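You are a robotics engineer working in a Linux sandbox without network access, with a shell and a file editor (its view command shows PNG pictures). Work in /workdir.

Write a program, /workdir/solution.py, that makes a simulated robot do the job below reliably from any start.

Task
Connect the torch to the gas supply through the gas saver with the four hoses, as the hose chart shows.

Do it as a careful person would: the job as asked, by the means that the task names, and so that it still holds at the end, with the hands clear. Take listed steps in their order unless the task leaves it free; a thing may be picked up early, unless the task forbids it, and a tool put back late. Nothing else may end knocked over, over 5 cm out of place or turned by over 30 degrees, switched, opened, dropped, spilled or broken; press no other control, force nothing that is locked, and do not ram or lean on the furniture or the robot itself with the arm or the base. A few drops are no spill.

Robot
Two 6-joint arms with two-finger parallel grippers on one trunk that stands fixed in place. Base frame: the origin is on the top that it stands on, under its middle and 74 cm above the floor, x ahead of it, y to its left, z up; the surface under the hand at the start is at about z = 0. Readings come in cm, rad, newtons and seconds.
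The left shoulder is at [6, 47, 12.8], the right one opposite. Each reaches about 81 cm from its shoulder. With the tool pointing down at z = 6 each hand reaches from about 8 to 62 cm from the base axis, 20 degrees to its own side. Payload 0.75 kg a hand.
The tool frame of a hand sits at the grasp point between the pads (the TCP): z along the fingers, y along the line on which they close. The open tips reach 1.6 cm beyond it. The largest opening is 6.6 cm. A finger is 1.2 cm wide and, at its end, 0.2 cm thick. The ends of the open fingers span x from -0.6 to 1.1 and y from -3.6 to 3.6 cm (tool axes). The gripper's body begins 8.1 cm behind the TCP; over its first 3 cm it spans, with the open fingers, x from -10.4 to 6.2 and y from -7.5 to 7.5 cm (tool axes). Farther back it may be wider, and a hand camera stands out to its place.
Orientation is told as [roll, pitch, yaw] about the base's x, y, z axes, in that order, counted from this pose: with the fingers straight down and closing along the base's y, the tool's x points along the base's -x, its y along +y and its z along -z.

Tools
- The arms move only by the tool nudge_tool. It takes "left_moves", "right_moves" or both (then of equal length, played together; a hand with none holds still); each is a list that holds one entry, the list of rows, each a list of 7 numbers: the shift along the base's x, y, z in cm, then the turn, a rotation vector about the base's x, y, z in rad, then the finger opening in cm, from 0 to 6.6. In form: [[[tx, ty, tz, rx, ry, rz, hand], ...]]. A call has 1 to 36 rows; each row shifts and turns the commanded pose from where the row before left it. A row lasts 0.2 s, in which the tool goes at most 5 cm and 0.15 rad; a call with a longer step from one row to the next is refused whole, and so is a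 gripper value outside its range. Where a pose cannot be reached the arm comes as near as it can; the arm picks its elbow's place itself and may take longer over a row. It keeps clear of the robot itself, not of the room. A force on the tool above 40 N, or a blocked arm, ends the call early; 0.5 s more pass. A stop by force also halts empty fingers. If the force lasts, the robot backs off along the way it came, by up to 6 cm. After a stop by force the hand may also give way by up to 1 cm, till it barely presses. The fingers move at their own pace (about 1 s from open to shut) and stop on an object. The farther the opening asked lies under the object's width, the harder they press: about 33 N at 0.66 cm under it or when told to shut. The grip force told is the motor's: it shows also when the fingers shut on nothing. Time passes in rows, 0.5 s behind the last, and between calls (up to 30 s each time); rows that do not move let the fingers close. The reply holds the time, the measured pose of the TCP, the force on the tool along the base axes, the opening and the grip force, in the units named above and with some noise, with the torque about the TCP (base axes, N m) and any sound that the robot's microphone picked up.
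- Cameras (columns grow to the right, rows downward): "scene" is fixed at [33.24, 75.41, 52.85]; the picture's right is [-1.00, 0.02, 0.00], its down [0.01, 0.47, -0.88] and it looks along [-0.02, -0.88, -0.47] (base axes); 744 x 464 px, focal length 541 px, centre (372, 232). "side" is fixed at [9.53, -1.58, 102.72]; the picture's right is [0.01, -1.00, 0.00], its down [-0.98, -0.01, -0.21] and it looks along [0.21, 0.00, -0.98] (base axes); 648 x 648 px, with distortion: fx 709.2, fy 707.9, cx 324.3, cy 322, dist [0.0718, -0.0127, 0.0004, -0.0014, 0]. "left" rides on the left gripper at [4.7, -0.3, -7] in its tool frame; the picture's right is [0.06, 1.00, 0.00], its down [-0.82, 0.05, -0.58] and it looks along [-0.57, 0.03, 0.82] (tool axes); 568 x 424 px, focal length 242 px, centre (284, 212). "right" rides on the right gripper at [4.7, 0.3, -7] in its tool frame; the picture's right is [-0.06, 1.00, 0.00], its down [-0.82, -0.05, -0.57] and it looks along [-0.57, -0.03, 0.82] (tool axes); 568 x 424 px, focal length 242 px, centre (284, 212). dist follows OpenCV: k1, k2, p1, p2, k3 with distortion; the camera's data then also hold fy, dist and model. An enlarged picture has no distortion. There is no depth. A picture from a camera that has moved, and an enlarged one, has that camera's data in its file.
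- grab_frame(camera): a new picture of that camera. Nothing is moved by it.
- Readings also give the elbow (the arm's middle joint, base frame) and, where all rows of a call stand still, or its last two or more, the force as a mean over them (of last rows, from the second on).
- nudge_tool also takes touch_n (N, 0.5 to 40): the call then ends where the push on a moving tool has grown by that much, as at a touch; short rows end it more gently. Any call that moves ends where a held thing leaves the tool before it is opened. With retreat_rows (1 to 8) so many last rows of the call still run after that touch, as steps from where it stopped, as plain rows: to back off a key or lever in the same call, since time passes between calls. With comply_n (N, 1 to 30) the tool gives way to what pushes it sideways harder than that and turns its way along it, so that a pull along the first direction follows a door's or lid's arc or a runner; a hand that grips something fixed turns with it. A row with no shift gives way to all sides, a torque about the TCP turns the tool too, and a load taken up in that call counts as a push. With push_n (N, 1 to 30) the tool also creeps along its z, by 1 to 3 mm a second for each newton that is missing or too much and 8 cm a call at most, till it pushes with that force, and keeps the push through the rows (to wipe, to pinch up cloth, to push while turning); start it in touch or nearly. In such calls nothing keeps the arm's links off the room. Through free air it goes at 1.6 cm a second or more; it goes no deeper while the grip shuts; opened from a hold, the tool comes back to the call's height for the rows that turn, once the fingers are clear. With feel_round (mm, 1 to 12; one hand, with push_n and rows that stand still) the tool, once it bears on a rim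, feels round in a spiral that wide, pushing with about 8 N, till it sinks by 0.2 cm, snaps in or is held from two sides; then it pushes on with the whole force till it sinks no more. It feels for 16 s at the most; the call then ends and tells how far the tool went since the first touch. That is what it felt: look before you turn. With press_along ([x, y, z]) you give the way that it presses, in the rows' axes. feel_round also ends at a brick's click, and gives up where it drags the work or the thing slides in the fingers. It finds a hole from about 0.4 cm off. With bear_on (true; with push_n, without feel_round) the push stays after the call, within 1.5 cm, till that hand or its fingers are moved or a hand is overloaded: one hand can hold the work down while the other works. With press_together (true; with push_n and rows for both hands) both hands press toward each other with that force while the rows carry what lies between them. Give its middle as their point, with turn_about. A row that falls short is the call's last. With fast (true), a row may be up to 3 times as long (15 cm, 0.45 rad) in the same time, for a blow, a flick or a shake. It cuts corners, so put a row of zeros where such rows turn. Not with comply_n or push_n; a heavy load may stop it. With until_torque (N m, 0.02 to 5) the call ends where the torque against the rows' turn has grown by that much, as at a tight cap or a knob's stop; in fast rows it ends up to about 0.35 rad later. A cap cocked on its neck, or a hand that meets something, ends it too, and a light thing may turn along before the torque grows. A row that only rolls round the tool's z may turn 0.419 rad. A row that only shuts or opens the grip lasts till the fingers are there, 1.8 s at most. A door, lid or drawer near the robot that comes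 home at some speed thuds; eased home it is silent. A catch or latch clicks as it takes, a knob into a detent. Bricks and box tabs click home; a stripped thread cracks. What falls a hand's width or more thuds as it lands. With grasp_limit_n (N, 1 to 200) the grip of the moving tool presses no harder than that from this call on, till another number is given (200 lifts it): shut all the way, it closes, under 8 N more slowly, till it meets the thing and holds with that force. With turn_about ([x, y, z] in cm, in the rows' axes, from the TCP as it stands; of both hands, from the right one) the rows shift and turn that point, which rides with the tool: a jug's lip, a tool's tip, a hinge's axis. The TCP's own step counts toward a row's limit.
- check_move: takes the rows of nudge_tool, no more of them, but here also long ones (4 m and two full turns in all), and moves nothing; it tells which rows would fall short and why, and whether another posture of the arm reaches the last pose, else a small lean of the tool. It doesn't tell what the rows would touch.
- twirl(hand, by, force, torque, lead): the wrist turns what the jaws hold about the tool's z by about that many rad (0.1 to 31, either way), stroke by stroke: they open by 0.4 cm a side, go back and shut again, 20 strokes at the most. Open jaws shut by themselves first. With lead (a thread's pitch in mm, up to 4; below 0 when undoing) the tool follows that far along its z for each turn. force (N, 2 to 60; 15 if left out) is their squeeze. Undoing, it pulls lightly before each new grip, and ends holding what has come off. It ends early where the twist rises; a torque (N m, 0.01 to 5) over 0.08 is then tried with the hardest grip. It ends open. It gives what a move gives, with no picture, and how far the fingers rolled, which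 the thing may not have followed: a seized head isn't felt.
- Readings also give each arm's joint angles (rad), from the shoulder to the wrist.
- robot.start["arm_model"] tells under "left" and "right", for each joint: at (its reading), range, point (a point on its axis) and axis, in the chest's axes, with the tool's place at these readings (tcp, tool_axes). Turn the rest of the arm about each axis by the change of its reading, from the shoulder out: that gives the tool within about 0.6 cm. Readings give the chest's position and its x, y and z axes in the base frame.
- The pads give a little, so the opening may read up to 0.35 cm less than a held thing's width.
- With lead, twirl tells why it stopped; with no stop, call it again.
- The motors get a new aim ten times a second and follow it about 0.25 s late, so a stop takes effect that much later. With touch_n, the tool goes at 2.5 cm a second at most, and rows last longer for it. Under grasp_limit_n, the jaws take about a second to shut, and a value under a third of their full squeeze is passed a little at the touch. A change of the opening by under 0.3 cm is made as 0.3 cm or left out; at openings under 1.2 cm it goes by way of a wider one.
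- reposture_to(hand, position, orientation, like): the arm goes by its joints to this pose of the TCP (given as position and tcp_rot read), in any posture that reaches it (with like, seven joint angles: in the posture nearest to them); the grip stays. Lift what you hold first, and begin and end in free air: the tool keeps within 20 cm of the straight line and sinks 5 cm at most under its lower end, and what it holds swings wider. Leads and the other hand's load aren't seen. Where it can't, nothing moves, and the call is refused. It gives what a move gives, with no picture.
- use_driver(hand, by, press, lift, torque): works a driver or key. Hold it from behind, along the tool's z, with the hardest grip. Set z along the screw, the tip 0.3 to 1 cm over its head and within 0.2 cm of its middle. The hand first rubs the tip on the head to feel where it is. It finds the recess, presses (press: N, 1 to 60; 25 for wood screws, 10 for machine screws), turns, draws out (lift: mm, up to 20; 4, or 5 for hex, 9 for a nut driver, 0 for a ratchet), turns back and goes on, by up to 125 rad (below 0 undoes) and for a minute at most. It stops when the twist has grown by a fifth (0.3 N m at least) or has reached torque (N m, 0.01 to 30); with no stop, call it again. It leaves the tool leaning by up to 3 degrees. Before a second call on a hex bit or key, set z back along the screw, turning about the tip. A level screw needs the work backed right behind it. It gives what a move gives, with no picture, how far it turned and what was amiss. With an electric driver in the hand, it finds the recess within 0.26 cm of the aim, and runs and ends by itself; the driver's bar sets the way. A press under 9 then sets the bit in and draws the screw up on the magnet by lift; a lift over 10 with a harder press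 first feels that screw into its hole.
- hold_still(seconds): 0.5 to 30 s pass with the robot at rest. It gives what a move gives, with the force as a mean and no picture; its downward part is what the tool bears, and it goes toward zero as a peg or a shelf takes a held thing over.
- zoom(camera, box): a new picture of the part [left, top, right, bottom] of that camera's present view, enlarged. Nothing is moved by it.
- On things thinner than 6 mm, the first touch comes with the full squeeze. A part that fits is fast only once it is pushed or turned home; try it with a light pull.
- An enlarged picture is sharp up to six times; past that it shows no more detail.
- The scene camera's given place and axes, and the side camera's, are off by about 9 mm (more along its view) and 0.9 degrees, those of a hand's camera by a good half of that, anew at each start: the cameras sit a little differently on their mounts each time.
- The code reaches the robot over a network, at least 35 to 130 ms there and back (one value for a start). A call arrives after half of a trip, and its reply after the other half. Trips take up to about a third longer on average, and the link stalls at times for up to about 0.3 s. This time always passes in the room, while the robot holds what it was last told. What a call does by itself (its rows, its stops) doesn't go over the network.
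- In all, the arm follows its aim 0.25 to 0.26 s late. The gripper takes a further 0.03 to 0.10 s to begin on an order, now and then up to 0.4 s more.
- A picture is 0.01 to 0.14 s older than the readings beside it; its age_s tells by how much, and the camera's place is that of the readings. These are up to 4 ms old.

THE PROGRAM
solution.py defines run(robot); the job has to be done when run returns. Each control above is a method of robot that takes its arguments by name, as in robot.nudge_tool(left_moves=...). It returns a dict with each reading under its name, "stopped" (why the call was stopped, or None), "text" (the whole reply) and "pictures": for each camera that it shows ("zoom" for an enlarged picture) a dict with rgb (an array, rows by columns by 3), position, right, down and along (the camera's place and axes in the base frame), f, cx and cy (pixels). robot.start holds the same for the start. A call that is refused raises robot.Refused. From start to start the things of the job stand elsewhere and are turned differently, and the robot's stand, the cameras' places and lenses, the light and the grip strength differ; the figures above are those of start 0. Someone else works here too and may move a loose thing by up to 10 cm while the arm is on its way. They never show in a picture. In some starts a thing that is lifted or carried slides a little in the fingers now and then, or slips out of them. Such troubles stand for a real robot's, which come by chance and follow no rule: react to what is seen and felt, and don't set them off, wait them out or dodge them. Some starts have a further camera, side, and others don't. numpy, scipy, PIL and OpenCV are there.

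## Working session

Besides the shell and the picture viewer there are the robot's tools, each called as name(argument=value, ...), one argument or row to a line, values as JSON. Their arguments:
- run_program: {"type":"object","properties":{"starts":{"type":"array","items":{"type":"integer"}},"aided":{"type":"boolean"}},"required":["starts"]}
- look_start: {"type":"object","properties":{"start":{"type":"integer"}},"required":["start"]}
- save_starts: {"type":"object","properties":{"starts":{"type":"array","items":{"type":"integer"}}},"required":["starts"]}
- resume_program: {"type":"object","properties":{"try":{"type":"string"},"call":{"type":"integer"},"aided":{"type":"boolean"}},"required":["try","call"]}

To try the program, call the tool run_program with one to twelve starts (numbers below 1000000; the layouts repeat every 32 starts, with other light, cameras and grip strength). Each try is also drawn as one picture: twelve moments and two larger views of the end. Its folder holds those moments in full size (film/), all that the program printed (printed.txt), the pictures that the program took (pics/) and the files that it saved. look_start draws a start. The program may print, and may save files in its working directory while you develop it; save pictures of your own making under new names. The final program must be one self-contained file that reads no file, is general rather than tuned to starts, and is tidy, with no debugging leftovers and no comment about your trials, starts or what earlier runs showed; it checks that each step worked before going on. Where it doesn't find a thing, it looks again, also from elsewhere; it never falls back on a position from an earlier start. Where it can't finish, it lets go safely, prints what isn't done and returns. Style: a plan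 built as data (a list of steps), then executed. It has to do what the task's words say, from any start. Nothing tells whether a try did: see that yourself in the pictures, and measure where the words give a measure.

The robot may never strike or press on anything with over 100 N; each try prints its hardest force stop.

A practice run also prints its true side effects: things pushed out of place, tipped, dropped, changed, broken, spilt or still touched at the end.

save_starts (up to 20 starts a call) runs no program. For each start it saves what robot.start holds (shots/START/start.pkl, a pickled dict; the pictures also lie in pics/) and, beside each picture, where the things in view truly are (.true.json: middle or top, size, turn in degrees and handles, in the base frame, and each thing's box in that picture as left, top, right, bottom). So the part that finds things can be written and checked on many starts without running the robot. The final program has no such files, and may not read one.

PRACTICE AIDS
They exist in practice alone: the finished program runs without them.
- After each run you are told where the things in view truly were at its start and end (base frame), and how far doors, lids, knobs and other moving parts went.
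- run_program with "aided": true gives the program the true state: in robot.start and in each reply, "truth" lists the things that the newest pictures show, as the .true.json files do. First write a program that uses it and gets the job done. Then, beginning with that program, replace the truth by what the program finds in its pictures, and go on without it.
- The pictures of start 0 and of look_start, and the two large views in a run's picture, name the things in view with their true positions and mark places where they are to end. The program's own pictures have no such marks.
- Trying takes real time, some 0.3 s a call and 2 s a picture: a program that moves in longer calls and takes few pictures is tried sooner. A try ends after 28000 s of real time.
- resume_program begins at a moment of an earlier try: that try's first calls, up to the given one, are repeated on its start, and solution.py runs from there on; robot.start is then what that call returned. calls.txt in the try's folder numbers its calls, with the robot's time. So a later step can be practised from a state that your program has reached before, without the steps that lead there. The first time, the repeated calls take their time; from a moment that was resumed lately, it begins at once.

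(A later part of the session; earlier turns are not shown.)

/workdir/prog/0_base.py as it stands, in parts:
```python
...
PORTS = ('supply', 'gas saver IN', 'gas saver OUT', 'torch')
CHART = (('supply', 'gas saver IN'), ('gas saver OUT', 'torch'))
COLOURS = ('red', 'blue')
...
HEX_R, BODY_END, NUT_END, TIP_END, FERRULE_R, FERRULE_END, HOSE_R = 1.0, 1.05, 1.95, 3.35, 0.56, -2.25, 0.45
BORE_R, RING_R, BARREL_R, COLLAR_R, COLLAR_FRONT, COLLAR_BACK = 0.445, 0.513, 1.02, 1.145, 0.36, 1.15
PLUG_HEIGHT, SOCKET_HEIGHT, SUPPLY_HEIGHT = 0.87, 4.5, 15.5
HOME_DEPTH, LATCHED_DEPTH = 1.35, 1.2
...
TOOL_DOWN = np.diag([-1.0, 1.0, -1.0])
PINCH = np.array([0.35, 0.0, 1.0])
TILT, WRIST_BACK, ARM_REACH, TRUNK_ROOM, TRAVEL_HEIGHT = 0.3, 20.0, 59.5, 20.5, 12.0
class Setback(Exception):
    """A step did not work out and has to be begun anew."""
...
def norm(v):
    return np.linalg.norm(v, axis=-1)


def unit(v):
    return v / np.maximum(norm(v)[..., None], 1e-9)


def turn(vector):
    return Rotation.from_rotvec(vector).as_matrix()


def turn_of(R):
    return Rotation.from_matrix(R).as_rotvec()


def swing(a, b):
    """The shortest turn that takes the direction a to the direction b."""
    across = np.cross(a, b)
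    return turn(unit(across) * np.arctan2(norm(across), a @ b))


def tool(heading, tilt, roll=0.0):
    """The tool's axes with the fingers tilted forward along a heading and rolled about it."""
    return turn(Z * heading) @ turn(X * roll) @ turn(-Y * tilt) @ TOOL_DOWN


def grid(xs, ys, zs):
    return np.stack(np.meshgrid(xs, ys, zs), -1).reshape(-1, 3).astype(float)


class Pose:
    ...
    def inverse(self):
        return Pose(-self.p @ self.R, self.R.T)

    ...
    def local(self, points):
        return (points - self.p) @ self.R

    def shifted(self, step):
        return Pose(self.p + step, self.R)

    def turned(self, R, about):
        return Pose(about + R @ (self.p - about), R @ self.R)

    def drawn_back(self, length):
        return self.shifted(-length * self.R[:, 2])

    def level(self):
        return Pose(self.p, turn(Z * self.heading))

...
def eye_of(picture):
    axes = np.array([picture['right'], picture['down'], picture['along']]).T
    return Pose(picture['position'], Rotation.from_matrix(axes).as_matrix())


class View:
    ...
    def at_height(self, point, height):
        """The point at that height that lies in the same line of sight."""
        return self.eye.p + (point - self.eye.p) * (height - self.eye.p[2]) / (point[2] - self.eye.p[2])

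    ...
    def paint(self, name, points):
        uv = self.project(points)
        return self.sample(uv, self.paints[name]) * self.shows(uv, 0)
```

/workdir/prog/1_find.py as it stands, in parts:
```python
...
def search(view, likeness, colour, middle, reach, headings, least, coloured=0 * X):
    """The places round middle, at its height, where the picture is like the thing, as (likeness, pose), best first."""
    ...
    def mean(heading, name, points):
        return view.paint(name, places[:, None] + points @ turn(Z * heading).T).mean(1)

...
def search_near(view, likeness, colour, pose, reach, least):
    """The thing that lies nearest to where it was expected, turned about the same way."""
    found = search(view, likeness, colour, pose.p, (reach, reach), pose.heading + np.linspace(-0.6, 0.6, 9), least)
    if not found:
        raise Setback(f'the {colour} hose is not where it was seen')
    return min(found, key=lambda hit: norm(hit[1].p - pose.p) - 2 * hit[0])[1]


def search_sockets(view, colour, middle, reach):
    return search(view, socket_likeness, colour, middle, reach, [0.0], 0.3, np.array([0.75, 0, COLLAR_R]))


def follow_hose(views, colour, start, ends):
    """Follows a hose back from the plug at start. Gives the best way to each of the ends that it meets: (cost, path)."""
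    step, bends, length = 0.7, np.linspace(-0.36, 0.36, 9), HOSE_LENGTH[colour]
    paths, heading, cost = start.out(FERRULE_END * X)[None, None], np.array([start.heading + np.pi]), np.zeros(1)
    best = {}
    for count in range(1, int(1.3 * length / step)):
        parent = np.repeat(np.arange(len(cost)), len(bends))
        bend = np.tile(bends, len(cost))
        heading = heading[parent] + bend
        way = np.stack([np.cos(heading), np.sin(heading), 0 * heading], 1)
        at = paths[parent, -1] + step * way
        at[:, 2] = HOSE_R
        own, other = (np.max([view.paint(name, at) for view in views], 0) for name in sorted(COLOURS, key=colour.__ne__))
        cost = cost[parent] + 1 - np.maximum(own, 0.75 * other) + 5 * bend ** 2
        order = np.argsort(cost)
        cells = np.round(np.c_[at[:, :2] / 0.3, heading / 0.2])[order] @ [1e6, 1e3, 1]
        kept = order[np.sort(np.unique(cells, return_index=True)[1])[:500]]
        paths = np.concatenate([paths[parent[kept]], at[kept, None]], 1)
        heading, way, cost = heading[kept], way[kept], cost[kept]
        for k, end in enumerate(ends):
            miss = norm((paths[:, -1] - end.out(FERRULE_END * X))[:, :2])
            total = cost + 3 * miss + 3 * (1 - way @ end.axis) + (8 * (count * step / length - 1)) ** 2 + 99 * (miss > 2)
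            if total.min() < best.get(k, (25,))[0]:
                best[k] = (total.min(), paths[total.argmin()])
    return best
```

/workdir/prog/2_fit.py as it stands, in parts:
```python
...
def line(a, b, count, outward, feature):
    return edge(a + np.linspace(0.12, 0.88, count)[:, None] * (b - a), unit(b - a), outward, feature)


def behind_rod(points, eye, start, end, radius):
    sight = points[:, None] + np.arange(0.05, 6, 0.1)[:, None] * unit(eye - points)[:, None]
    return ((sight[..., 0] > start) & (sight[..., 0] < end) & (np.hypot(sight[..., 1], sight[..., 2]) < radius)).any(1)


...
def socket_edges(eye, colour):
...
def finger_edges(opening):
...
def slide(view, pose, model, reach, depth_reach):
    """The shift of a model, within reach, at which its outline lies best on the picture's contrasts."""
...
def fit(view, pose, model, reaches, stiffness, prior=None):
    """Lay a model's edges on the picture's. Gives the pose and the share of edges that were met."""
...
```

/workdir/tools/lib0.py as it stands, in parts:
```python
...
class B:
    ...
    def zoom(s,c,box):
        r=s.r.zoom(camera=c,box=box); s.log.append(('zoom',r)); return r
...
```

```bash
cd /workdir; sed -i "s/HOSE_LENGTH = .*/HOSE_LENGTH = {'red': 28.7, 'blue': 46.3}/" prog/0_base.py; sed -i 's/(8 \* (count \* step/(11 * (count * step/' prog/1_find.py
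cat >> prog/2_fit.py <<'E'


def fit_plug(view, pose, colour, reach):
    """Measures a plug that lies within reach of pose, however it is rolled."""
    model, fits = partial(plug_edges, colour=colour), []
    for roll in (0, np.pi / 6, np.pi / 12, -np.pi / 12):
        seed = slide(view, pose @ Pose(R=turn(X * roll)), model, reach, 0.6)
        fits.append(fit(view, seed, model, (12, 8, 5, 3, 3), (0, 0, 0, 3, 5, 3)))
        if fits[-1][1] > 0.8:
            break
    return max(fits, key=lambda result: result[1])


def open_to_view(edges, eye, plug, hand, opening):
    """The edges that neither a plug nor the fingers hide; all in one frame."""
    points, from_plug = plug.local(edges[:, 0]), plug.local(eye)
    hidden = behind_rod(points, from_plug, -BODY_END, NUT_END + 0.05, HEX_R + 0.05)
    hidden |= behind_rod(points, from_plug, 0, TIP_END + 0.05, BORE_R + 0.03)
    points, from_hand = hand.local(edges[:, 0]), hand.local(eye)
    finger_front = np.array([1, 0, -0.17])
    share = (-0.44 - from_hand @ finger_front) / ((points - from_hand) @ finger_front)
    passing = from_hand + share[:, None] * (points - from_hand)
    hidden |= (np.abs(passing[:, 1]) > opening / 2 - 0.03) & (passing[:, 2] < 1.7)
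    return edges[~hidden]
E
cat > prog/3_hand.py <<'E'


# ---------------------------------------------------------------- a hand

class Arm:
    STIFFNESS = np.array([82.0, 220.0, 258.0, 46.0, 148.0, 11.0])

    def __init__(self, model, chest):
        self.used = [k for k, (low, high) in enumerate(model['range']) if high > low]
        self.at = np.array(model['at'])[self.used]
        self.points = chest.out(np.array(model['point'])[self.used])
        self.axes = unit(np.array(model['axis'])[self.used] @ chest.R.T)
        self.shoulder = self.points[1]

    def jacobian(self, joints, point):
        """How each joint shifts and turns a point of the hand."""
        moved, columns = Pose(), []
        for on_axis, axis, angle in zip(self.points, self.axes, np.array(joints)[self.used] - self.at):
            columns.append(np.r_[np.cross(moved.R @ axis, point - moved.out(on_axis)), moved.R @ axis])
            moved = moved @ Pose().turned(turn(axis * angle), on_axis)
        return np.transpose(columns)


class Hand:
    OPEN = 6.6

    def __init__(self, robot, name):
        start = robot.start
        self.robot, self.name, self.side = robot, name, {'left': 1, 'right': -1}[name]
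        self.arm = Arm(start['arm_model'][name], Pose(start['chest position'], np.transpose(start['chest axes'])))
        self.read(start)
        self.aim, self.grip = self.reading, self.OPEN
        self.mount = self.reading.inverse() @ eye_of(start['pictures'][name])
        self.askew, self.lens, self.balance = Pose(), self.mount, np.ones(3)

    def read(self, reply):
        own = {key.split('_', 1)[1]: value for key, value in reply.items() if key.startswith(self.name + '_')}
        self.reading = Pose(own['position'], Rotation.from_euler('xyz', own['tcp_rot']).as_matrix() @ TOOL_DOWN)
        self.force = np.array(own.get('mean force', own['contact_force']))
        self.opening, self.joints = own['opening'], own['joint angles']
        self.clicked = any(sound in line for line in reply['text'].split('\n') if line.startswith('heard')
                           for sound in ('snap', 'click'))

    @property
    def pose(self):
        return self.reading @ self.askew

    @property
    def aimed(self):
        return self.aim @ self.askew

    def room(self, pose):
        """How far the wrist stays from the end of its reach and from the trunk."""
        wrist = (pose @ self.askew.inverse()).drawn_back(WRIST_BACK).p
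        return min(ARM_REACH - norm(wrist - self.arm.shoulder), norm(wrist[:2]) - TRUNK_ROOM)

    def look(self, point=None, width=None):
        """The whole picture, or an enlarged part of that width round a point."""
        if point is None:
            picture = self.robot.grab_frame(camera=self.name)['pictures'][self.name]
        else:
            whole = self.robot.start['pictures'][self.name]
            size, q = np.array(whole['rgb'].shape[1::-1]), (self.pose @ self.lens).local(point)
            box = size * np.clip(width * whole['f'] / max(q[2], 1) / size[0], 1 / 6, 1)
            corner = np.clip([whole['cx'], whole['cy']] + whole['f'] * q[:2] / max(q[2], 1) - box / 2, 0, size - box)
            picture = self.robot.zoom(camera=self.name, box=[*map(float, corner), *map(float, corner + box)])['pictures']['zoom']
        self.reading = eye_of(picture) @ self.mount.inverse()
        return View(picture, self.pose @ self.lens, self.balance)

    def play(self, rows, **options):
        """Runs rows. Tells whether they all ran as given; where not, the aim is taken from the reading."""
        for first in range(0, len(rows), 36):
            part = [[*map(float, row), self.grip] for row in rows[first:first + 36]]
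            reply = self.robot.nudge_tool(**{self.name + '_moves': [part]}, **options)
            self.read(reply)
            trace_call(self, part, options, reply)  #dbg
            if reply['stopped'] or 'out of reach' in reply['text'] or 'push_n' in options:
                self.aim = self.reading
                return False
        return True

    def move(self, *goals, grip=None, pace=3.0, rest=1, **options):
        self.grip, rows = self.grip if grip is None else grip, []
        for goal in goals:
            goal = goal @ self.askew.inverse()
            step = np.r_[goal.p - self.aim.p, turn_of(goal.R @ self.aim.R.T)]
            count = int(max(norm(step[:3]) / pace, norm(step[3:]) / 0.12)) + 1
            rows += [step / count] * count
            self.aim = goal
        return self.play(rows + [np.zeros(6)] * rest, **options)

    def go(self, *goals, **how):
        """Moves through free air and checks that the hand got there."""
        if not self.move(*goals, **how) and not self.move(goals[-1], **how) and norm(self.pose.p - goals[-1].p) > 2.5:
            raise Setback(f'the {self.name} hand did not get to its place')

    def travel(self, goal, grip):
        """Goes over everything on the table to a goal, and straight down to it."""
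        up, over = (pose.shifted(max(0, TRAVEL_HEIGHT - pose.p[2]) * Z) for pose in (self.aimed, goal))
        if up.p[2] > self.aimed.p[2] + 0.5:
            self.move(up, rest=0)
        self.go(over, goal, grip=grip)

    def set_grip(self, grip):
        self.move(grip=grip, rest=6)

    def with_lag(self, goal):
        """The aim that brings the hand to a goal if it trails its aim as it does now."""
        return Pose(goal.p + self.aim.p - self.reading.p, self.aim.R @ self.reading.R.T @ goal.R)

    def run_up(self, aim, way):
        """Comes to an aim along a way, each joint turning as it will further on, so that friction acts alike each time."""
        J = self.arm.jacobian(self.joints, self.reading.p)
        rates = np.linalg.lstsq(J, np.r_[way, 0, 0, 0], rcond=None)[0]
        slack = -J @ (np.sign(rates) * np.maximum(0.025 - 1.5 * np.abs(rates), 0))
        far = Pose(aim.p + slack[:3] - (1.5 + max(0, slack[:3] @ way)) * way, turn(slack[3:]) @ aim.R)
        self.go(far, far, aim.shifted(-0.8 * way), aim.shifted(-0.4 * way), aim, pace=1.5)

    def yield_to(self, force, point):
        """The shift and turn of the aim that add a force at a point of the hand and leave the hand where it is."""
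        torques = self.arm.jacobian(self.joints, point)[:3].T @ force / 100
        return self.arm.jacobian(self.joints, self.reading.p) @ (torques / self.arm.STIFFNESS)

    def lookout(self, tilt, out=14.0, height=52.0):
        R = tool(0, tilt)
        return Pose(np.array([17.0, out * self.side, height]) + WRIST_BACK * R[:, 2], R)

    def park(self):
        self.travel(self.lookout(0.2, out=32.0), self.OPEN)

    def learn_camera(self):
        """Takes the camera's white from the grey table, and its place on the hand from the fingertips."""
        best = (self.pose, 0.0)
        for tilt in (0.0, 0.22, 0.44):
            self.travel(self.lookout(tilt), self.OPEN)
            view = self.look()
            if tilt == 0:
                self.balance = self.balance * 130 / np.median(view.rgb[:140].reshape(-1, 3), 0)

            def model(_):
                return finger_edges(self.opening)

            fingers, met = fit(view, slide(view, self.pose, model, 1.5, 1.5), model, (5, 3, 3), (1, 1, 1, 150, 150, 100))
            best = max(best, (self.pose.inverse() @ fingers, met), key=lambda result: result[1])
        if best[1] < 0.65:
            raise Setback(f'the {self.name} camera does not show the fingertips')
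        self.lens = self.lens.shifted(-best[0].p)
        note(self.name, 'fingers', best[0].p, best[1])
E
cat > prog/4_bench.py <<'E'


# ---------------------------------------------------------------- what is on the bench

@dataclass(eq=False)
class Socket:
    port: str
    colour: str
    poses: dict = field(default_factory=dict)
    state: str = 'empty'
    setbacks: int = 0

    def __str__(self):
        return f'the {self.colour} socket of the {self.port}'

    def pose(self, hand=None):
        """Its pose as that hand measured it, else as the other did."""
        return self.poses.get(hand, next(iter(self.poses.values())))

    def plug_at(self, depth, hand=None):
        return self.pose(hand) @ Pose((depth - TIP_END) * X)

    def stance(self, hand):
        """The roll about the socket's axis that suits a hand best, and the room that it then has."""
        pushing = self.plug_at(HOME_DEPTH + 1.5, hand)
        rolls = -hand.side * np.arange(0, 0.51, 0.1)
        rooms = [min(hand.room(pinching(pushing, TILT, roll)), 4.0) for roll in rolls]
        return rolls[np.argmax(rooms)], max(rooms)


@dataclass(eq=False)
class End:
    """One end of a hose: its plug, the socket that holds it, if any, and the hose's path from there."""
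    colour: str
    pose: Pose
    socket: Socket = None
    path: np.ndarray = None
    other: 'End' = None

    def outline(self):
        """Points along the plug and the hose, each with its radius."""
        plug = self.pose.out(grid([-2, -1, 0, 1, 2, 3], 0, 0))
        return np.r_[np.c_[plug, [FERRULE_R, HEX_R, HEX_R, HEX_R, HEX_R, HOSE_R]], np.c_[self.path, 0 * self.path[:, 0] + HOSE_R]]


def pinching(thing, tilt, roll=0.0):
    """The hand's pose when it holds a thing between its pads."""
    R = tool(thing.heading, tilt, roll)
    return Pose(thing.p - R @ PINCH, R)


def side_gap(spot, outline):
    """How far to either side of a spot the table is free for the fingers."""
    x, y, _ = spot.local(outline[:, :3]).T
    return np.min(np.hypot(1.5 * np.maximum(np.abs(x + 0.2) - 0.9, 0), y) - outline[:, 3], initial=9.0)


class Bench:
    def __init__(self, hands):
        self.hands, self.ends = hands, []
        self.sockets = {(port, colour): Socket(port, colour) for port in PORTS for colour in COLOURS}

    def partner(self, socket):
        link = next(link for link in CHART if socket.port in link)
        return self.sockets[link[1 - link.index(socket.port)], socket.colour]

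    def face_line(self, points):
        """How far ahead the row of sockets stands at the points' y."""
        row = np.array(sorted((socket.pose().p for socket in self.sockets.values() if socket.poses), key=lambda p: p[1]))
        return np.interp(points[..., 1], row[:, 1], row[:, 0])

    def in_the_way(self, pose):
        """Whether the fingers would meet the row of sockets, or the front of the hand the supply."""
        tips, front = pose.out(grid(-0.4, [-2, 2], 1.0)), pose.out(grid(-10.8, [-3, 0, 3], -9.8))
        supply = np.mean([self.sockets['supply', colour].pose().p for colour in COLOURS], 0)
        at_supply = (np.abs(front[:, 1] - supply[1]) < 8.5) & (front[:, 0] > supply[0] + 1.0) & (front[:, 2] < SUPPLY_HEIGHT + 0.5)
        return (tips[:, 0] > self.face_line(tips) - 0.6).any() or at_supply.any()

    def find_sockets(self, hand):
        """Picks out the row from afar, measures each socket from close by, and learns from both how askew the hand is."""
        row, far_view, far_reading = self.row_from_afar(hand)
        seen = []
        for socket, pose in row:
            if hand.room(pinching(pose.shifted(-5 * X), TILT, -0.4 * hand.side)) > 0:
                near = self.measure_socket(hand, socket.colour, pose)
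                seen.append((socket, pose, hand.reading, hand.pose.inverse() @ near))
        if len(seen) < 2:
            raise Setback(f'the {hand.name} hand reaches too few sockets')

        def misses(askew):
            eye = far_reading @ Pose(R=turn(askew)) @ hand.lens
            return np.ravel([unit(eye.local(reading.out(turn(askew) @ near.p))) - unit(far_view.eye.local(far.p))
                             for _, far, reading, near in seen] + [0.1 * askew])

        hand.askew = Pose(R=turn(least_squares(misses, np.zeros(3)).x))
        for socket, _, reading, near in seen:
            pose = reading @ hand.askew @ near
            socket.poses[hand] = Pose(pose.p, swing(X, pose.axis))
            note(hand.name, socket, show(socket.poses[hand]))
        note('askew', np.degrees(turn_of(hand.askew.R)))
        hand.park()

    def row_from_afar(self, hand):
        """The sockets that a hand sees, named by counting pairs from its own end of the row."""
        for tilt, out, height in ((0.46, 14, 52), (0.6, 16, 40), (0.55, 24, 44)):
            hand.travel(hand.lookout(tilt, out, height), hand.OPEN)
            view = hand.look()
            hits = [(colour, pose) for colour in COLOURS
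                    for _, pose in search_sockets(view, colour, np.array([48, 0, SOCKET_HEIGHT]), (22, 60))]
            hits = [(colour, pose) for colour, pose in hits
                    if not any(2 < (pose.p - other.p)[0] < 14 and abs((pose.p - other.p)[1]) < 7 for _, other in hits)]
            hits.sort(key=lambda hit: -hand.side * hit[1].p[1])
            pairs = list(zip(hits[0:6:2], hits[1:6:2]))
            spans = np.abs(np.diff([pose.p[1] for _, pose in hits[:6]]))
            if len(pairs) == 3 and all(a[0] != b[0] for a, b in pairs) and spans[0::2].max() < 8 < spans[1::2].min():
                return [(self.sockets[port, colour], pose) for port, pair in zip(PORTS[::hand.side], pairs)
                        for colour, pose in pair], view, hand.reading
        raise Setback(f'the {hand.name} camera does not show the row of sockets')

    @staticmethod
    def measure_socket(hand, colour, pose):
        for back, up, reach in ((13, 8, 5.0), (6.5, 2.5, 2.5)):
            rolled = [pinching(pose.shifted([-back, 0, up]), TILT + 0.1, -roll * hand.side) for roll in np.arange(0, 0.51, 0.1)]
            hand.go(max(rolled, key=lambda goal: min(hand.room(goal), 2)))
            view = hand.look(pose.p, 2 * reach + 5)
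            hits = search_sockets(view, colour, pose.p, (reach + 1, reach))
            if not hits:
                raise Setback(f'a {colour} socket is not where it was seen')
            pose = max(hits, key=lambda hit: hit[0] - 0.04 * norm(hit[1].p - pose.p))[1]
        view, model = hand.look(pose.p, 5), partial(socket_edges, colour=colour)
        pose, met = fit(view, slide(view, pose, model, 0.4, 1.2), model, (10, 8, 5, 3, 3), (0, 0, 0, 100, 5, 5))
        note('   socket fit', met)
        if met < 0.55:
            raise Setback(f'a {colour} socket could not be measured')
        return pose

    def survey(self, elsewhere):
        """Finds the plugs with both cameras and pairs them by following the hoses."""
        ways = []
        for hand in self.hands:
            views = []
            for tilt in (0.0, 0.22, 0.44):
                hand.travel(hand.lookout(tilt + 0.05 * (elsewhere % 3), *((14, 52), (22, 50), (14, 44))[elsewhere % 3]), hand.OPEN)
                views.append(hand.look())
            hand.park()
            for colour in COLOURS:
                ends = self.plugs_in(views, hand, colour)
                targets = [Pose(views[1].at_height(end.pose.out(FERRULE_END * X), PLUG_HEIGHT), end.pose.R) @ Pose(-FERRULE_END * X)
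                           for end in ends]
                for k, end in enumerate(ends):
                    for j, (cost, path) in follow_hose(views, colour, targets[k], targets).items():
                        aside = -hand.side * path[:, 1].mean()
                        if j != k and not (end.socket and not ends[j].socket):
                            ways.append((cost + 0.05 * aside, end, ends[j], path))
        self.ends = []
        for cost, a, b, path in sorted(ways, key=lambda way: way[0]):
            if not any(end.colour == a.colour and min(norm(end.pose.p - a.pose.p), norm(end.pose.p - b.pose.p)) < 2.5 for end in self.ends):
                a.path, a.other, b.path, b.other = path, b, path[::-1], a
                self.ends += [a, b]
                note('   hose', a.colour, round(cost, 1), *[e.socket.port if e.socket else np.r_[e.pose.p[:2], np.degrees(e.pose.heading)].round() for e in (a, b)])

    def plugs_in(self, views, hand, colour):
        ends = [End(colour, socket.plug_at(HOME_DEPTH, hand), socket) for socket in self.sockets.values()
                if socket.colour == colour and socket.state != 'empty']
        hits = [(score, pose, view) for view in views for score, pose in search(
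            view, plug_likeness, colour, np.array([36, 0, PLUG_HEIGHT]), (28, 58), np.arange(24) * np.pi / 12, 0.33, 0.5 * Z)]
        for _, pose, view in sorted(hits, key=lambda hit: -hit[0]):
            if pose.p[0] < self.face_line(pose.p) + 8 and all(norm(pose.p - view.at_height(end.pose.p, PLUG_HEIGHT)) > 2.2 for end in ends):
                ends.append(End(colour, pose))
        return ends

    def end_for(self, socket):
        """The loose end that belongs in a socket, or None."""
        partner = self.partner(socket)
        loose = [end for end in self.ends if end.colour == socket.colour and not end.socket]
        if partner.state != 'empty':
            return next((end for end in loose if end.other.socket is partner), None)
        free = [end for end in loose if not end.other.socket and end.pose.p[1] > end.other.pose.p[1]]
        links = [link for link in CHART if all(self.sockets[port, socket.colour].state == 'empty' for port in link)]
        if len(free) != len(links):
            return None
        free.sort(key=lambda end: -end.pose.p[1] - end.other.pose.p[1])
        end = free[next(k for k, link in enumerate(links) if socket.port in link)]
        return end if socket.pose().p[1] > partner.pose().p[1] else end.other

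    def crowding(self, end, spot, needed):
        """By how much other hoses, lying or standing out of their sockets, are too near to a spot on this one."""
        others = [other for other in self.ends if other not in (end, end.other)]
        lying = np.concatenate([np.zeros((0, 4))] + [other.outline() for other in others if not other.socket or other.other.socket])
        raised = np.concatenate([np.zeros((0, 4))] + [np.c_[socket.pose().out(grid(-np.arange(10), 0, 0)), np.linspace(1.4, 0, 10)]
                                                     for socket in self.sockets.values() if socket.state != 'empty'])
        return max(0, needed - side_gap(spot, lying), needed + 1.3 - side_gap(spot, raised))

    def hold_for(self, plug, socket):
        """The hand and the tilt that serve to take a plug and to put it into a socket, or None."""
        choices = [(min(hand.room(pinching(plug, tilt)), socket.stance(hand)[1], 3) - 9 * abs(tilt - TILT) - 3 * abs(socket.stance(hand)[0]), hand, tilt)
                   for hand in socket.poses for tilt in TILT + np.array([0, -0.07, 0.07, -0.12, 0.12])
                   if abs(plug.heading) < 1.4 and socket.stance(hand)[1] > 0 and not self.in_the_way(pinching(plug, tilt))
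                   and hand.room(pinching(plug, tilt)) > 0]
        return max(choices, key=lambda choice: choice[0])[1:] if choices else None

    def burden(self, socket):
        """How ill it suits to serve this socket next: its plug is hemmed in, or its hose would come to lie over other plugs."""
        if socket.state != 'empty':
            return socket.setbacks - 5
        end = self.end_for(socket)
        if end is None:
            return socket.setbacks + 20

        def before(plug, a_socket):
            x, y, _ = a_socket.pose().local(plug.pose.p)
            return np.clip(2.5 - abs(y) / 2, 0, 1) * np.clip((x + 17) / 6, 0, 1)

        covers = sum(before(plug, socket) for plug in self.ends if not plug.socket and plug is not end)
        uncovers = sum(before(end, other) for other in self.sockets.values() if other.state == 'empty' and other is not socket)
        hemmed = min(self.crowding(end, end.pose, 1.9), 1)
        return socket.setbacks + 3 * covers - uncovers + 2 * hemmed + (self.hold_for(end.pose, socket) is None) / 2
E
cat > prog/5_work.py <<'E'


# ---------------------------------------------------------------- handling the hoses

def crowded(view, plug):
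    """Whether the close picture shows a hose or a plug where a finger has to go down."""
    zones = [plug.level().out(grid(np.linspace(-0.8, 0.6, 8), side * np.array([1.3, 1.45, 1.6]), -0.3)) for side in (-1, 1)]
    return max(sum(view.paint(name, zone) for name in (*COLOURS, 'brass')).mean() for zone in zones) > 0.3


def take_plug(bench, hand, end, tilt, anyhow):
    """Takes a plug by its hexagon and lifts it clear. Gives its pose in the hand, or None where it is hemmed in."""
    plug, colour = end.pose, end.colour
    hand.travel(pinching(plug, tilt).shifted(10 * Z), 4.5)
    view = hand.look(plug.p, 14)
    plug, met = fit_plug(view, search_near(view, plug_likeness, colour, plug, 3.0, 0.25), colour, 0.5)
    note('   hover', show(plug), met, 'moved', plug.p - end.pose.p)
    shift = (plug.p - end.pose.p) * [1, 1, 0]
    end.pose, end.path = plug.level(), end.path + shift
    if met < 0.4 or crowded(view, plug) and not anyhow:
        return None
    for height, grip in ((3.0, 3.6), (1.3, 2.9)):
        hand.go(hand.with_lag(pinching(plug, tilt).shifted(height * Z)), grip=grip, pace=1.5)
        plug, met = fit_plug(hand.look(plug.p, 8), plug, colour, 0.8)
        note('   down', show(plug), met, hand.pose.local(plug.p))
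        if met < 0.4:
            raise Setback(f'the {colour} plug is no longer where it lay')
    hand.go(hand.with_lag(pinching(plug, tilt)), pace=0.7)
    for _ in range(2):
        if norm(hand.pose.local(plug.p) - PINCH) > 0.15:
            hand.go(hand.with_lag(pinching(plug, tilt)))
    note('   at', hand.pose.local(plug.p), hand.force)
    hand.set_grip(0)
    if not 1.35 < hand.opening < 2.15:
        raise Setback(f'the fingers did not close on the {colour} plug alone')
    held = hand.pose.inverse() @ plug
    tip = plug.out(TIP_END * X)
    clear = hand.aimed.shifted(1.2 * Z - max(0, tip[0] + 2.5 - bench.face_line(tip)) * X)
    hand.go(hand.aimed.shifted(1.2 * Z), clear, clear.shifted(5.5 * Z), pace=1.5)
    return Pose(held.p * [1, 0, 1], held.R)


def pull_clear(bench, end, socket):
    """Takes a hose behind its plug and draws the plug to where a hand can get at it."""
    spots = []
    for k in range(2, min(24, len(end.path) - 2)):
        way = end.path[k - 2] - end.path[k + 2]
        spot = Pose(end.path[k] * [1, 1, 0] + 0.75 * Z, turn(Z * np.arctan2(way[1], way[0])))
        for hand, tilt in itertools.product(bench.hands, (0.3, 0.45, 0.15, 0.0, -0.2, -0.35)):
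            grasp = pinching(spot, tilt)
            if abs(spot.heading) < 1.6 and hand.room(grasp) > 0.5 and not bench.in_the_way(grasp):
                cost = 3 * bench.crowding(end, spot, 1.8) + 0.1 * abs(k - 2 - 3 * (socket.setbacks % 3)) + abs(tilt - TILT)
                spots.append((cost - 0.1 * min(hand.room(grasp), 5), k, spot, hand, tilt))
    if not spots:
        raise Setback(f'no hand gets at the {end.colour} hose')
    _, k, spot, hand, tilt = min(spots, key=lambda choice: choice[0])
    R = turn(-Z * np.clip(end.pose.heading, -1, 1) * (k < 7))

    def drawback(shift):
        plug, grasp = (pose.turned(R, spot.p).shifted(shift) for pose in (end.pose, pinching(spot, tilt)))
        taut = norm(spot.p + shift - end.path[-1]) > 0.55 * (len(end.path) - k)
        backward = -unit(shift) @ spot.axis > 0.7
        barred = hand.room(grasp) < 0.5 or bench.in_the_way(grasp.shifted(2 * X)) or not backward and (k >= 7 or bench.in_the_way(pinching(end.pose.shifted(3 * X), TILT)))
        unserved = bench.hold_for(plug.shifted(1.5 * X), socket) is None or bench.hold_for(plug.shifted(-X), socket) is None
        return 20 * barred + 10 * taut + 4 * unserved + bench.crowding(end, plug, 3.5) + 0.08 * norm(shift)

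    shift = min((length * turn(Z * angle) @ X for length in (4.5, 7, 10) for angle in np.arange(12) * np.pi / 6), key=drawback)
    note('   tug', hand.name, k, show(spot), tilt, shift, drawback(shift))
    for height, reach in ((10, 2.0), (3, 0.8)):
        hand.travel(pinching(spot, tilt).shifted(height * Z), 4.5) if height > 5 else hand.go(hand.with_lag(pinching(spot, tilt).shifted(height * Z)), grip=2.6)
        found = search_near(hand.look(spot.p, 10), hose_likeness, end.colour, spot.shifted(-0.3 * Z), reach, 0.4)
        spot = found.shifted(0.3 * Z + (spot.p - found.p) @ found.axis * found.axis)
    hand.move(hand.with_lag(pinching(spot, tilt).shifted(-0.5 * Z)), pace=0.5, touch_n=6)
    hand.set_grip(0)
    note('   hose grip', hand.opening, hand.pose.p)
    if not 0.3 < hand.opening < 1.4:
        raise Setback(f'the fingers did not close on the {end.colour} hose alone')
    start = hand.pose
    goal = start.turned(R, spot.p).shifted(shift)
    hand.move(start.shifted(1.6 * Z), goal.shifted(1.6 * Z), goal.shifted(0.3 * Z), pace=1.0)
    hand.set_grip(2.6)


class Insertion:
    """A plug in a hand on its way into a socket."""

    def __init__(self, hand, held, socket):
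        self.hand, self.held, self.colour = hand, held, socket.colour
        self.socket, self.roll = socket.pose(hand), socket.stance(hand)[0]
        self.baseline, self.clicked = np.zeros(3), False

    @property
    def plug(self):
        return self.hand.pose @ self.held

    @property
    def tip(self):
        """The plug's tip in the socket's frame: depth, then the two ways across."""
        return self.socket.local(self.plug.out(TIP_END * X))

    @property
    def slant(self):
        return norm(np.cross(self.plug.axis, self.socket.axis))

    def lined_up(self, depth, R):
        """The hand's pose nearest to the axes R in which the plug is in line with the socket."""
        R = swing(R @ self.held.axis, self.socket.axis) @ R
        return Pose(self.socket.out(depth * X) - R @ self.held.out(TIP_END * X), R)

    def see_plug(self, view):
        if self.hand.opening < 1.3:
            raise Setback(f'the {self.colour} plug slipped out of the fingers')
        plug, met = fit(view, self.plug, partial(plug_edges, colour=self.colour), (6, 4, 3), (1, 1, 1, 10, 10, 10))
        if met < 0.7:
            plug, met = max((plug, met), fit_plug(view, self.plug, self.colour, 1.0), key=lambda result: result[1])
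        self.met = met  #dbg
        if met < 0.45:
            raise Setback(f'the {self.colour} plug does not sit in the fingers as it should')
        self.held = self.hand.pose.inverse() @ plug

    def see(self, reach=0.0, free_axis=False):
        """Measures the plug in the fingers and the socket in one picture."""
        view = self.hand.look((self.plug.p + self.socket.p) / 2, 5 + 0.6 * norm(self.plug.p - self.socket.p))
        self.see_plug(view)
        frame = self.socket.inverse()

        def model(eye):
            return open_to_view(socket_edges(eye, self.colour), eye, frame @ self.plug, frame @ self.hand.pose, self.hand.opening)

        seed = slide(view, self.socket, model, reach, reach / 2) if reach else self.socket
        frame = seed.inverse()
        firm = 20 if free_axis else 2000
        socket, met = fit(view, seed, model, (8, 5, 3, 3), (3, 3, 3, 2000, firm, firm))
        if met > 0.5:
            self.socket = socket
        note('   see', 'tip', self.tip, 'ang', np.degrees(self.socket.R.T @ self.plug.axis)[1:].round(1), 'met', round(self.met, 2), round(met, 2), 'S', show(self.socket), 'held', self.held.p, 'o', self.hand.opening, 'F', self.hand.force)
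        return met > 0.5

    def bring(self):
        """Carries the plug to a short way before the socket and measures the socket's axis from there."""
        hand = self.hand
        self.see_plug(hand.look(self.plug.p, 6))
        stance = tool(self.socket.heading, TILT, self.roll)
        goal = self.lined_up(-3.0, stance)
        hand.go(goal.shifted(3 * Z), goal, pace=2.0)
        for reach in (1.2, 0.4):
            seen = self.see(reach, free_axis=reach < 1)
            hand.run_up(hand.with_lag(self.lined_up(-2.2, stance)), self.socket.axis)
        if not self.see(0.3, free_axis=True) and not seen:
            raise Setback(f'the {self.colour} socket is hidden')

    def line_up(self):
        hand = self.hand
        for _ in range(6):
            for _ in range(3):
                goal = self.lined_up(-0.35, hand.pose.R)
                hand.run_up(hand.with_lag(goal), self.socket.axis)
                note('      up', self.tip)
                if norm(self.tip[1:]) < 0.03:
                    break
            if self.see() and norm(self.tip[1:]) < 0.04 and self.slant < 0.012 and self.tip[0] > -0.6:
                break
        self.baseline = hand.force

    def feel_in(self, width):
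        self.hand.play([np.zeros(6)] * 3, push_n=FEEL_N, feel_round=width, press_along=self.socket.axis.tolist())
        self.clicked = self.hand.clicked
        self.see()
        return self.tip[0] > 0.4 and norm(self.tip[1:]) < 0.3

    def press(self, push):
        """Sets the push along the socket's axis, with no force across it, and keeps the plug straight."""
        hand, tip = self.hand, self.plug.out(TIP_END * X)
        wanted = self.baseline * (push > 0) - push * self.socket.axis
        step = hand.yield_to(hand.force - wanted, tip)
        aim = hand.aimed.turned(swing(self.plug.axis, self.socket.axis), tip)
        hand.move(Pose(aim.p + step[:3], turn(step[3:]) @ aim.R), pace=0.3, rest=3)
        self.clicked |= hand.clicked
        note('      press', push, 'tip', self.tip, 'ang', np.degrees(self.socket.R.T @ self.plug.axis)[1:].round(1), 'F', hand.force, 'o', hand.opening, self.clicked)

    def push_home(self):
        for push in (2, 6, 10, 14, 18, 22, 25):
            if self.clicked:
                break
            self.press(push)
            if push in (2, 10, 18):
                self.see()
        self.press(0)
        self.see()

    def insert(self):
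        for width in (1.5, 2.0, 2.5, 2.5):
            self.line_up()
            if self.feel_in(width):
                return self.push_home()
            self.hand.go(self.hand.pose.shifted(-3 * self.socket.axis), pace=0.7)
            self.bring()
        raise Setback(f'the {self.colour} plug did not find the bore')


FEEL_N = 5
E
cat > prog/6_plan.py <<'E'


# ---------------------------------------------------------------- the plan

class Job:
    def __init__(self, robot):
        self.hands = [Hand(robot, name) for name in ('left', 'right')]
        self.bench = Bench(self.hands)

    def plug_in(self, socket):
        bench = self.bench
        if socket.state == 'empty':
            end = bench.end_for(socket)
            if end is None:
                raise Setback(f'the {socket.colour} hose is not seen')
            hand, tilt = bench.hold_for(end.pose, socket) or (None, None)
            note('>>>', socket, hand and hand.name, tilt, hand and socket.stance(hand))
            held = hand and take_plug(bench, hand, end, tilt, socket.setbacks % 3 == 2)
            if held is None:
                if hand:
                    hand.park()
                pull_clear(bench, end, socket)
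                raise Setback(f'the {socket.colour} plug had to be drawn clear first')
            work = Insertion(hand, held, socket)
            work.bring()
            work.insert()
            socket.poses[hand] = work.socket
            socket.state = 'home'
            note('RESULT', socket, work.clicked, work.tip)
            hand.set_grip(3.6)
            hand.park()

    def let_go(self):
        """Lays down what a hand still holds and takes the hands out of the way."""
        for hand in self.hands:
            if hand.grip == 0 and hand.opening > 0.3 and hand.pose.p[2] > 3:
                low = pinching(Pose((hand.pose.p - 5 * X) * [1, 1, 0] + 1.2 * Z), TILT)
                hand.move(hand.pose.shifted(-5 * X), pace=1.0)
                hand.move(low, pace=0.5, touch_n=8)
            if hand.grip == 0:
                hand.set_grip(3.2)
            hand.park()


def run(robot):
    job = Job(robot)
    for hand in job.hands:
        hand.learn_camera()
        hand.park()
    for hand in job.hands:
        job.bench.find_sockets(hand)
    todo = list(job.bench.sockets.values())
    for _ in range(LIMIT):
        job.bench.survey(0)
        socket = min(todo, key=job.bench.burden)
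        try:
            job.plug_in(socket)
            todo.remove(socket)
        except Setback as why:
            print('SETBACK', why)
            socket.setbacks += 1
            job.let_go()
        if not todo:
            break


LIMIT = 12
E
cat > prog/9_debug.py <<'E'


import pickle, time
LOG = []
np.set_printoptions(precision=2, suppress=True, linewidth=250)


def show(P):
    return f"{np.round(P.p, 2)} {np.round(np.degrees(turn_of(P.R)), 1)}"


NOTES = open('notes.txt', 'w', buffering=1)
CALLS = [0]


def note(*a):
    print(f'[{CALLS[0]}]', *[round(float(x), 2) if isinstance(x, (float, np.floating)) else x for x in a], file=NOTES)


def trace_call(hand, rows, options, reply):
    extra = [l[:170] for l in reply['text'].split('\n') if 'out of reach' in l or not l.startswith(('left', 'right', 'chest', 'time'))]
    if extra:
        note('      *', reply['time_s'], extra)
    LOG.append((CALLS[0], hand.name, hand.aim.p, hand.aim.R, {k: v for k, v in reply.items() if k not in ('pictures', 'truth', 'text')}))


class Counting:
    def __init__(self, robot):
        self.robot, self.start, self.Refused = robot, robot.start, robot.Refused

    def __getattr__(self, name):
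        def call(**kw):
            CALLS[0] += 1
            return getattr(self.robot, name)(**kw)
        return call


real_run = run


def run(robot):
    t = time.time()
    try:
        real_run(Counting(robot))
    finally:
        note('real time', time.time() - t, 'cpu', time.process_time())
        pickle.dump(LOG, open('log.pkl', 'wb'))
E
cat > build.sh <<'E'
#!/bin/bash
cd /workdir
if [ "$1" = final ]; then cat prog/[0-8]*.py | grep -v '#dbg$' | grep -v '^ *note(' > solution.py; else cat prog/[0-9]*.py > solution.py; fi
python -m py_compile solution.py && wc -l solution.py; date
E
chmod +x build.sh; ./build.sh
```

```text
1095 solution.py
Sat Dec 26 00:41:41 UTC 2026
```

run_program(
  starts=[0],
  aided=true,
)

```text
start 0: the program ran to its end; ended at 925 s after 619 calls; force stops 0; side effects: none; picture: runs/017_start0/film.png
truly, at the start (base frame, cm): blue hose middle [17.5, 11.0, 0.5]; blue hose plug middle [26.2, 27.0, 0.9], turned -75.0 degrees; blue hose plug middle [33.0, 1.4, 0.9], turned -75.0 degrees; red hose middle [31.1, 18.5, 0.5]; red hose plug middle [39.6, 26.6, 0.9], turned -85.0 degrees; red hose plug middle [41.0, 12.2, 0.9], turned -85.0 degrees; blue hose middle [23.9, -25.8, 0.7]; blue hose plug middle [30.7, -8.9, 0.9], turned -63.0 degrees; blue hose plug middle [40.0, -32.1, 0.9], turned -64.0 degrees; red hose middle [18.7, -11.9, 0.5]; red hose plug middle [27.6, -3.3, 0.9], turned -79.0 degrees; red hose plug middle [28.1, -17.6, 0.9], turned -78.0 degrees; hose chart middle [61.2, -5.8, 14.8], turned -89.0 degrees
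truly, at the end (base frame, cm): blue hose middle [30.0, 16.3, 2.3]; blue hose plug middle [42.3, 29.5, 4.5], turned -90.0 degrees; blue hose plug middle [42.2, 3.0, 4.5], turned -91.0 degrees; red hose middle [33.0, 16.3, 3.7]; red hose plug middle [42.3, 23.5, 4.5], turned -90.0 degrees; red hose plug middle [42.2, 9.0, 4.5], turned -91.0 degrees; blue hose middle [31.0, -22.5, 3.5]; blue hose plug middle [42.3, -7.0, 4.5], turned -89.0 degrees; blue hose plug middle [42.3, -32.5, 4.5], turned -89.0 degrees; red hose middle [33.0, -19.9, 3.6]; red hose plug middle [42.3, -13.0, 4.5], turned -90.0 degrees; red hose plug middle [42.3, -27.5, 4.5], turned -90.0 degrees; scrap tray middle [28.0, 49.0, 1.5], turned -90.0 degrees
SETBACK the red plug had to be drawn clear first
```

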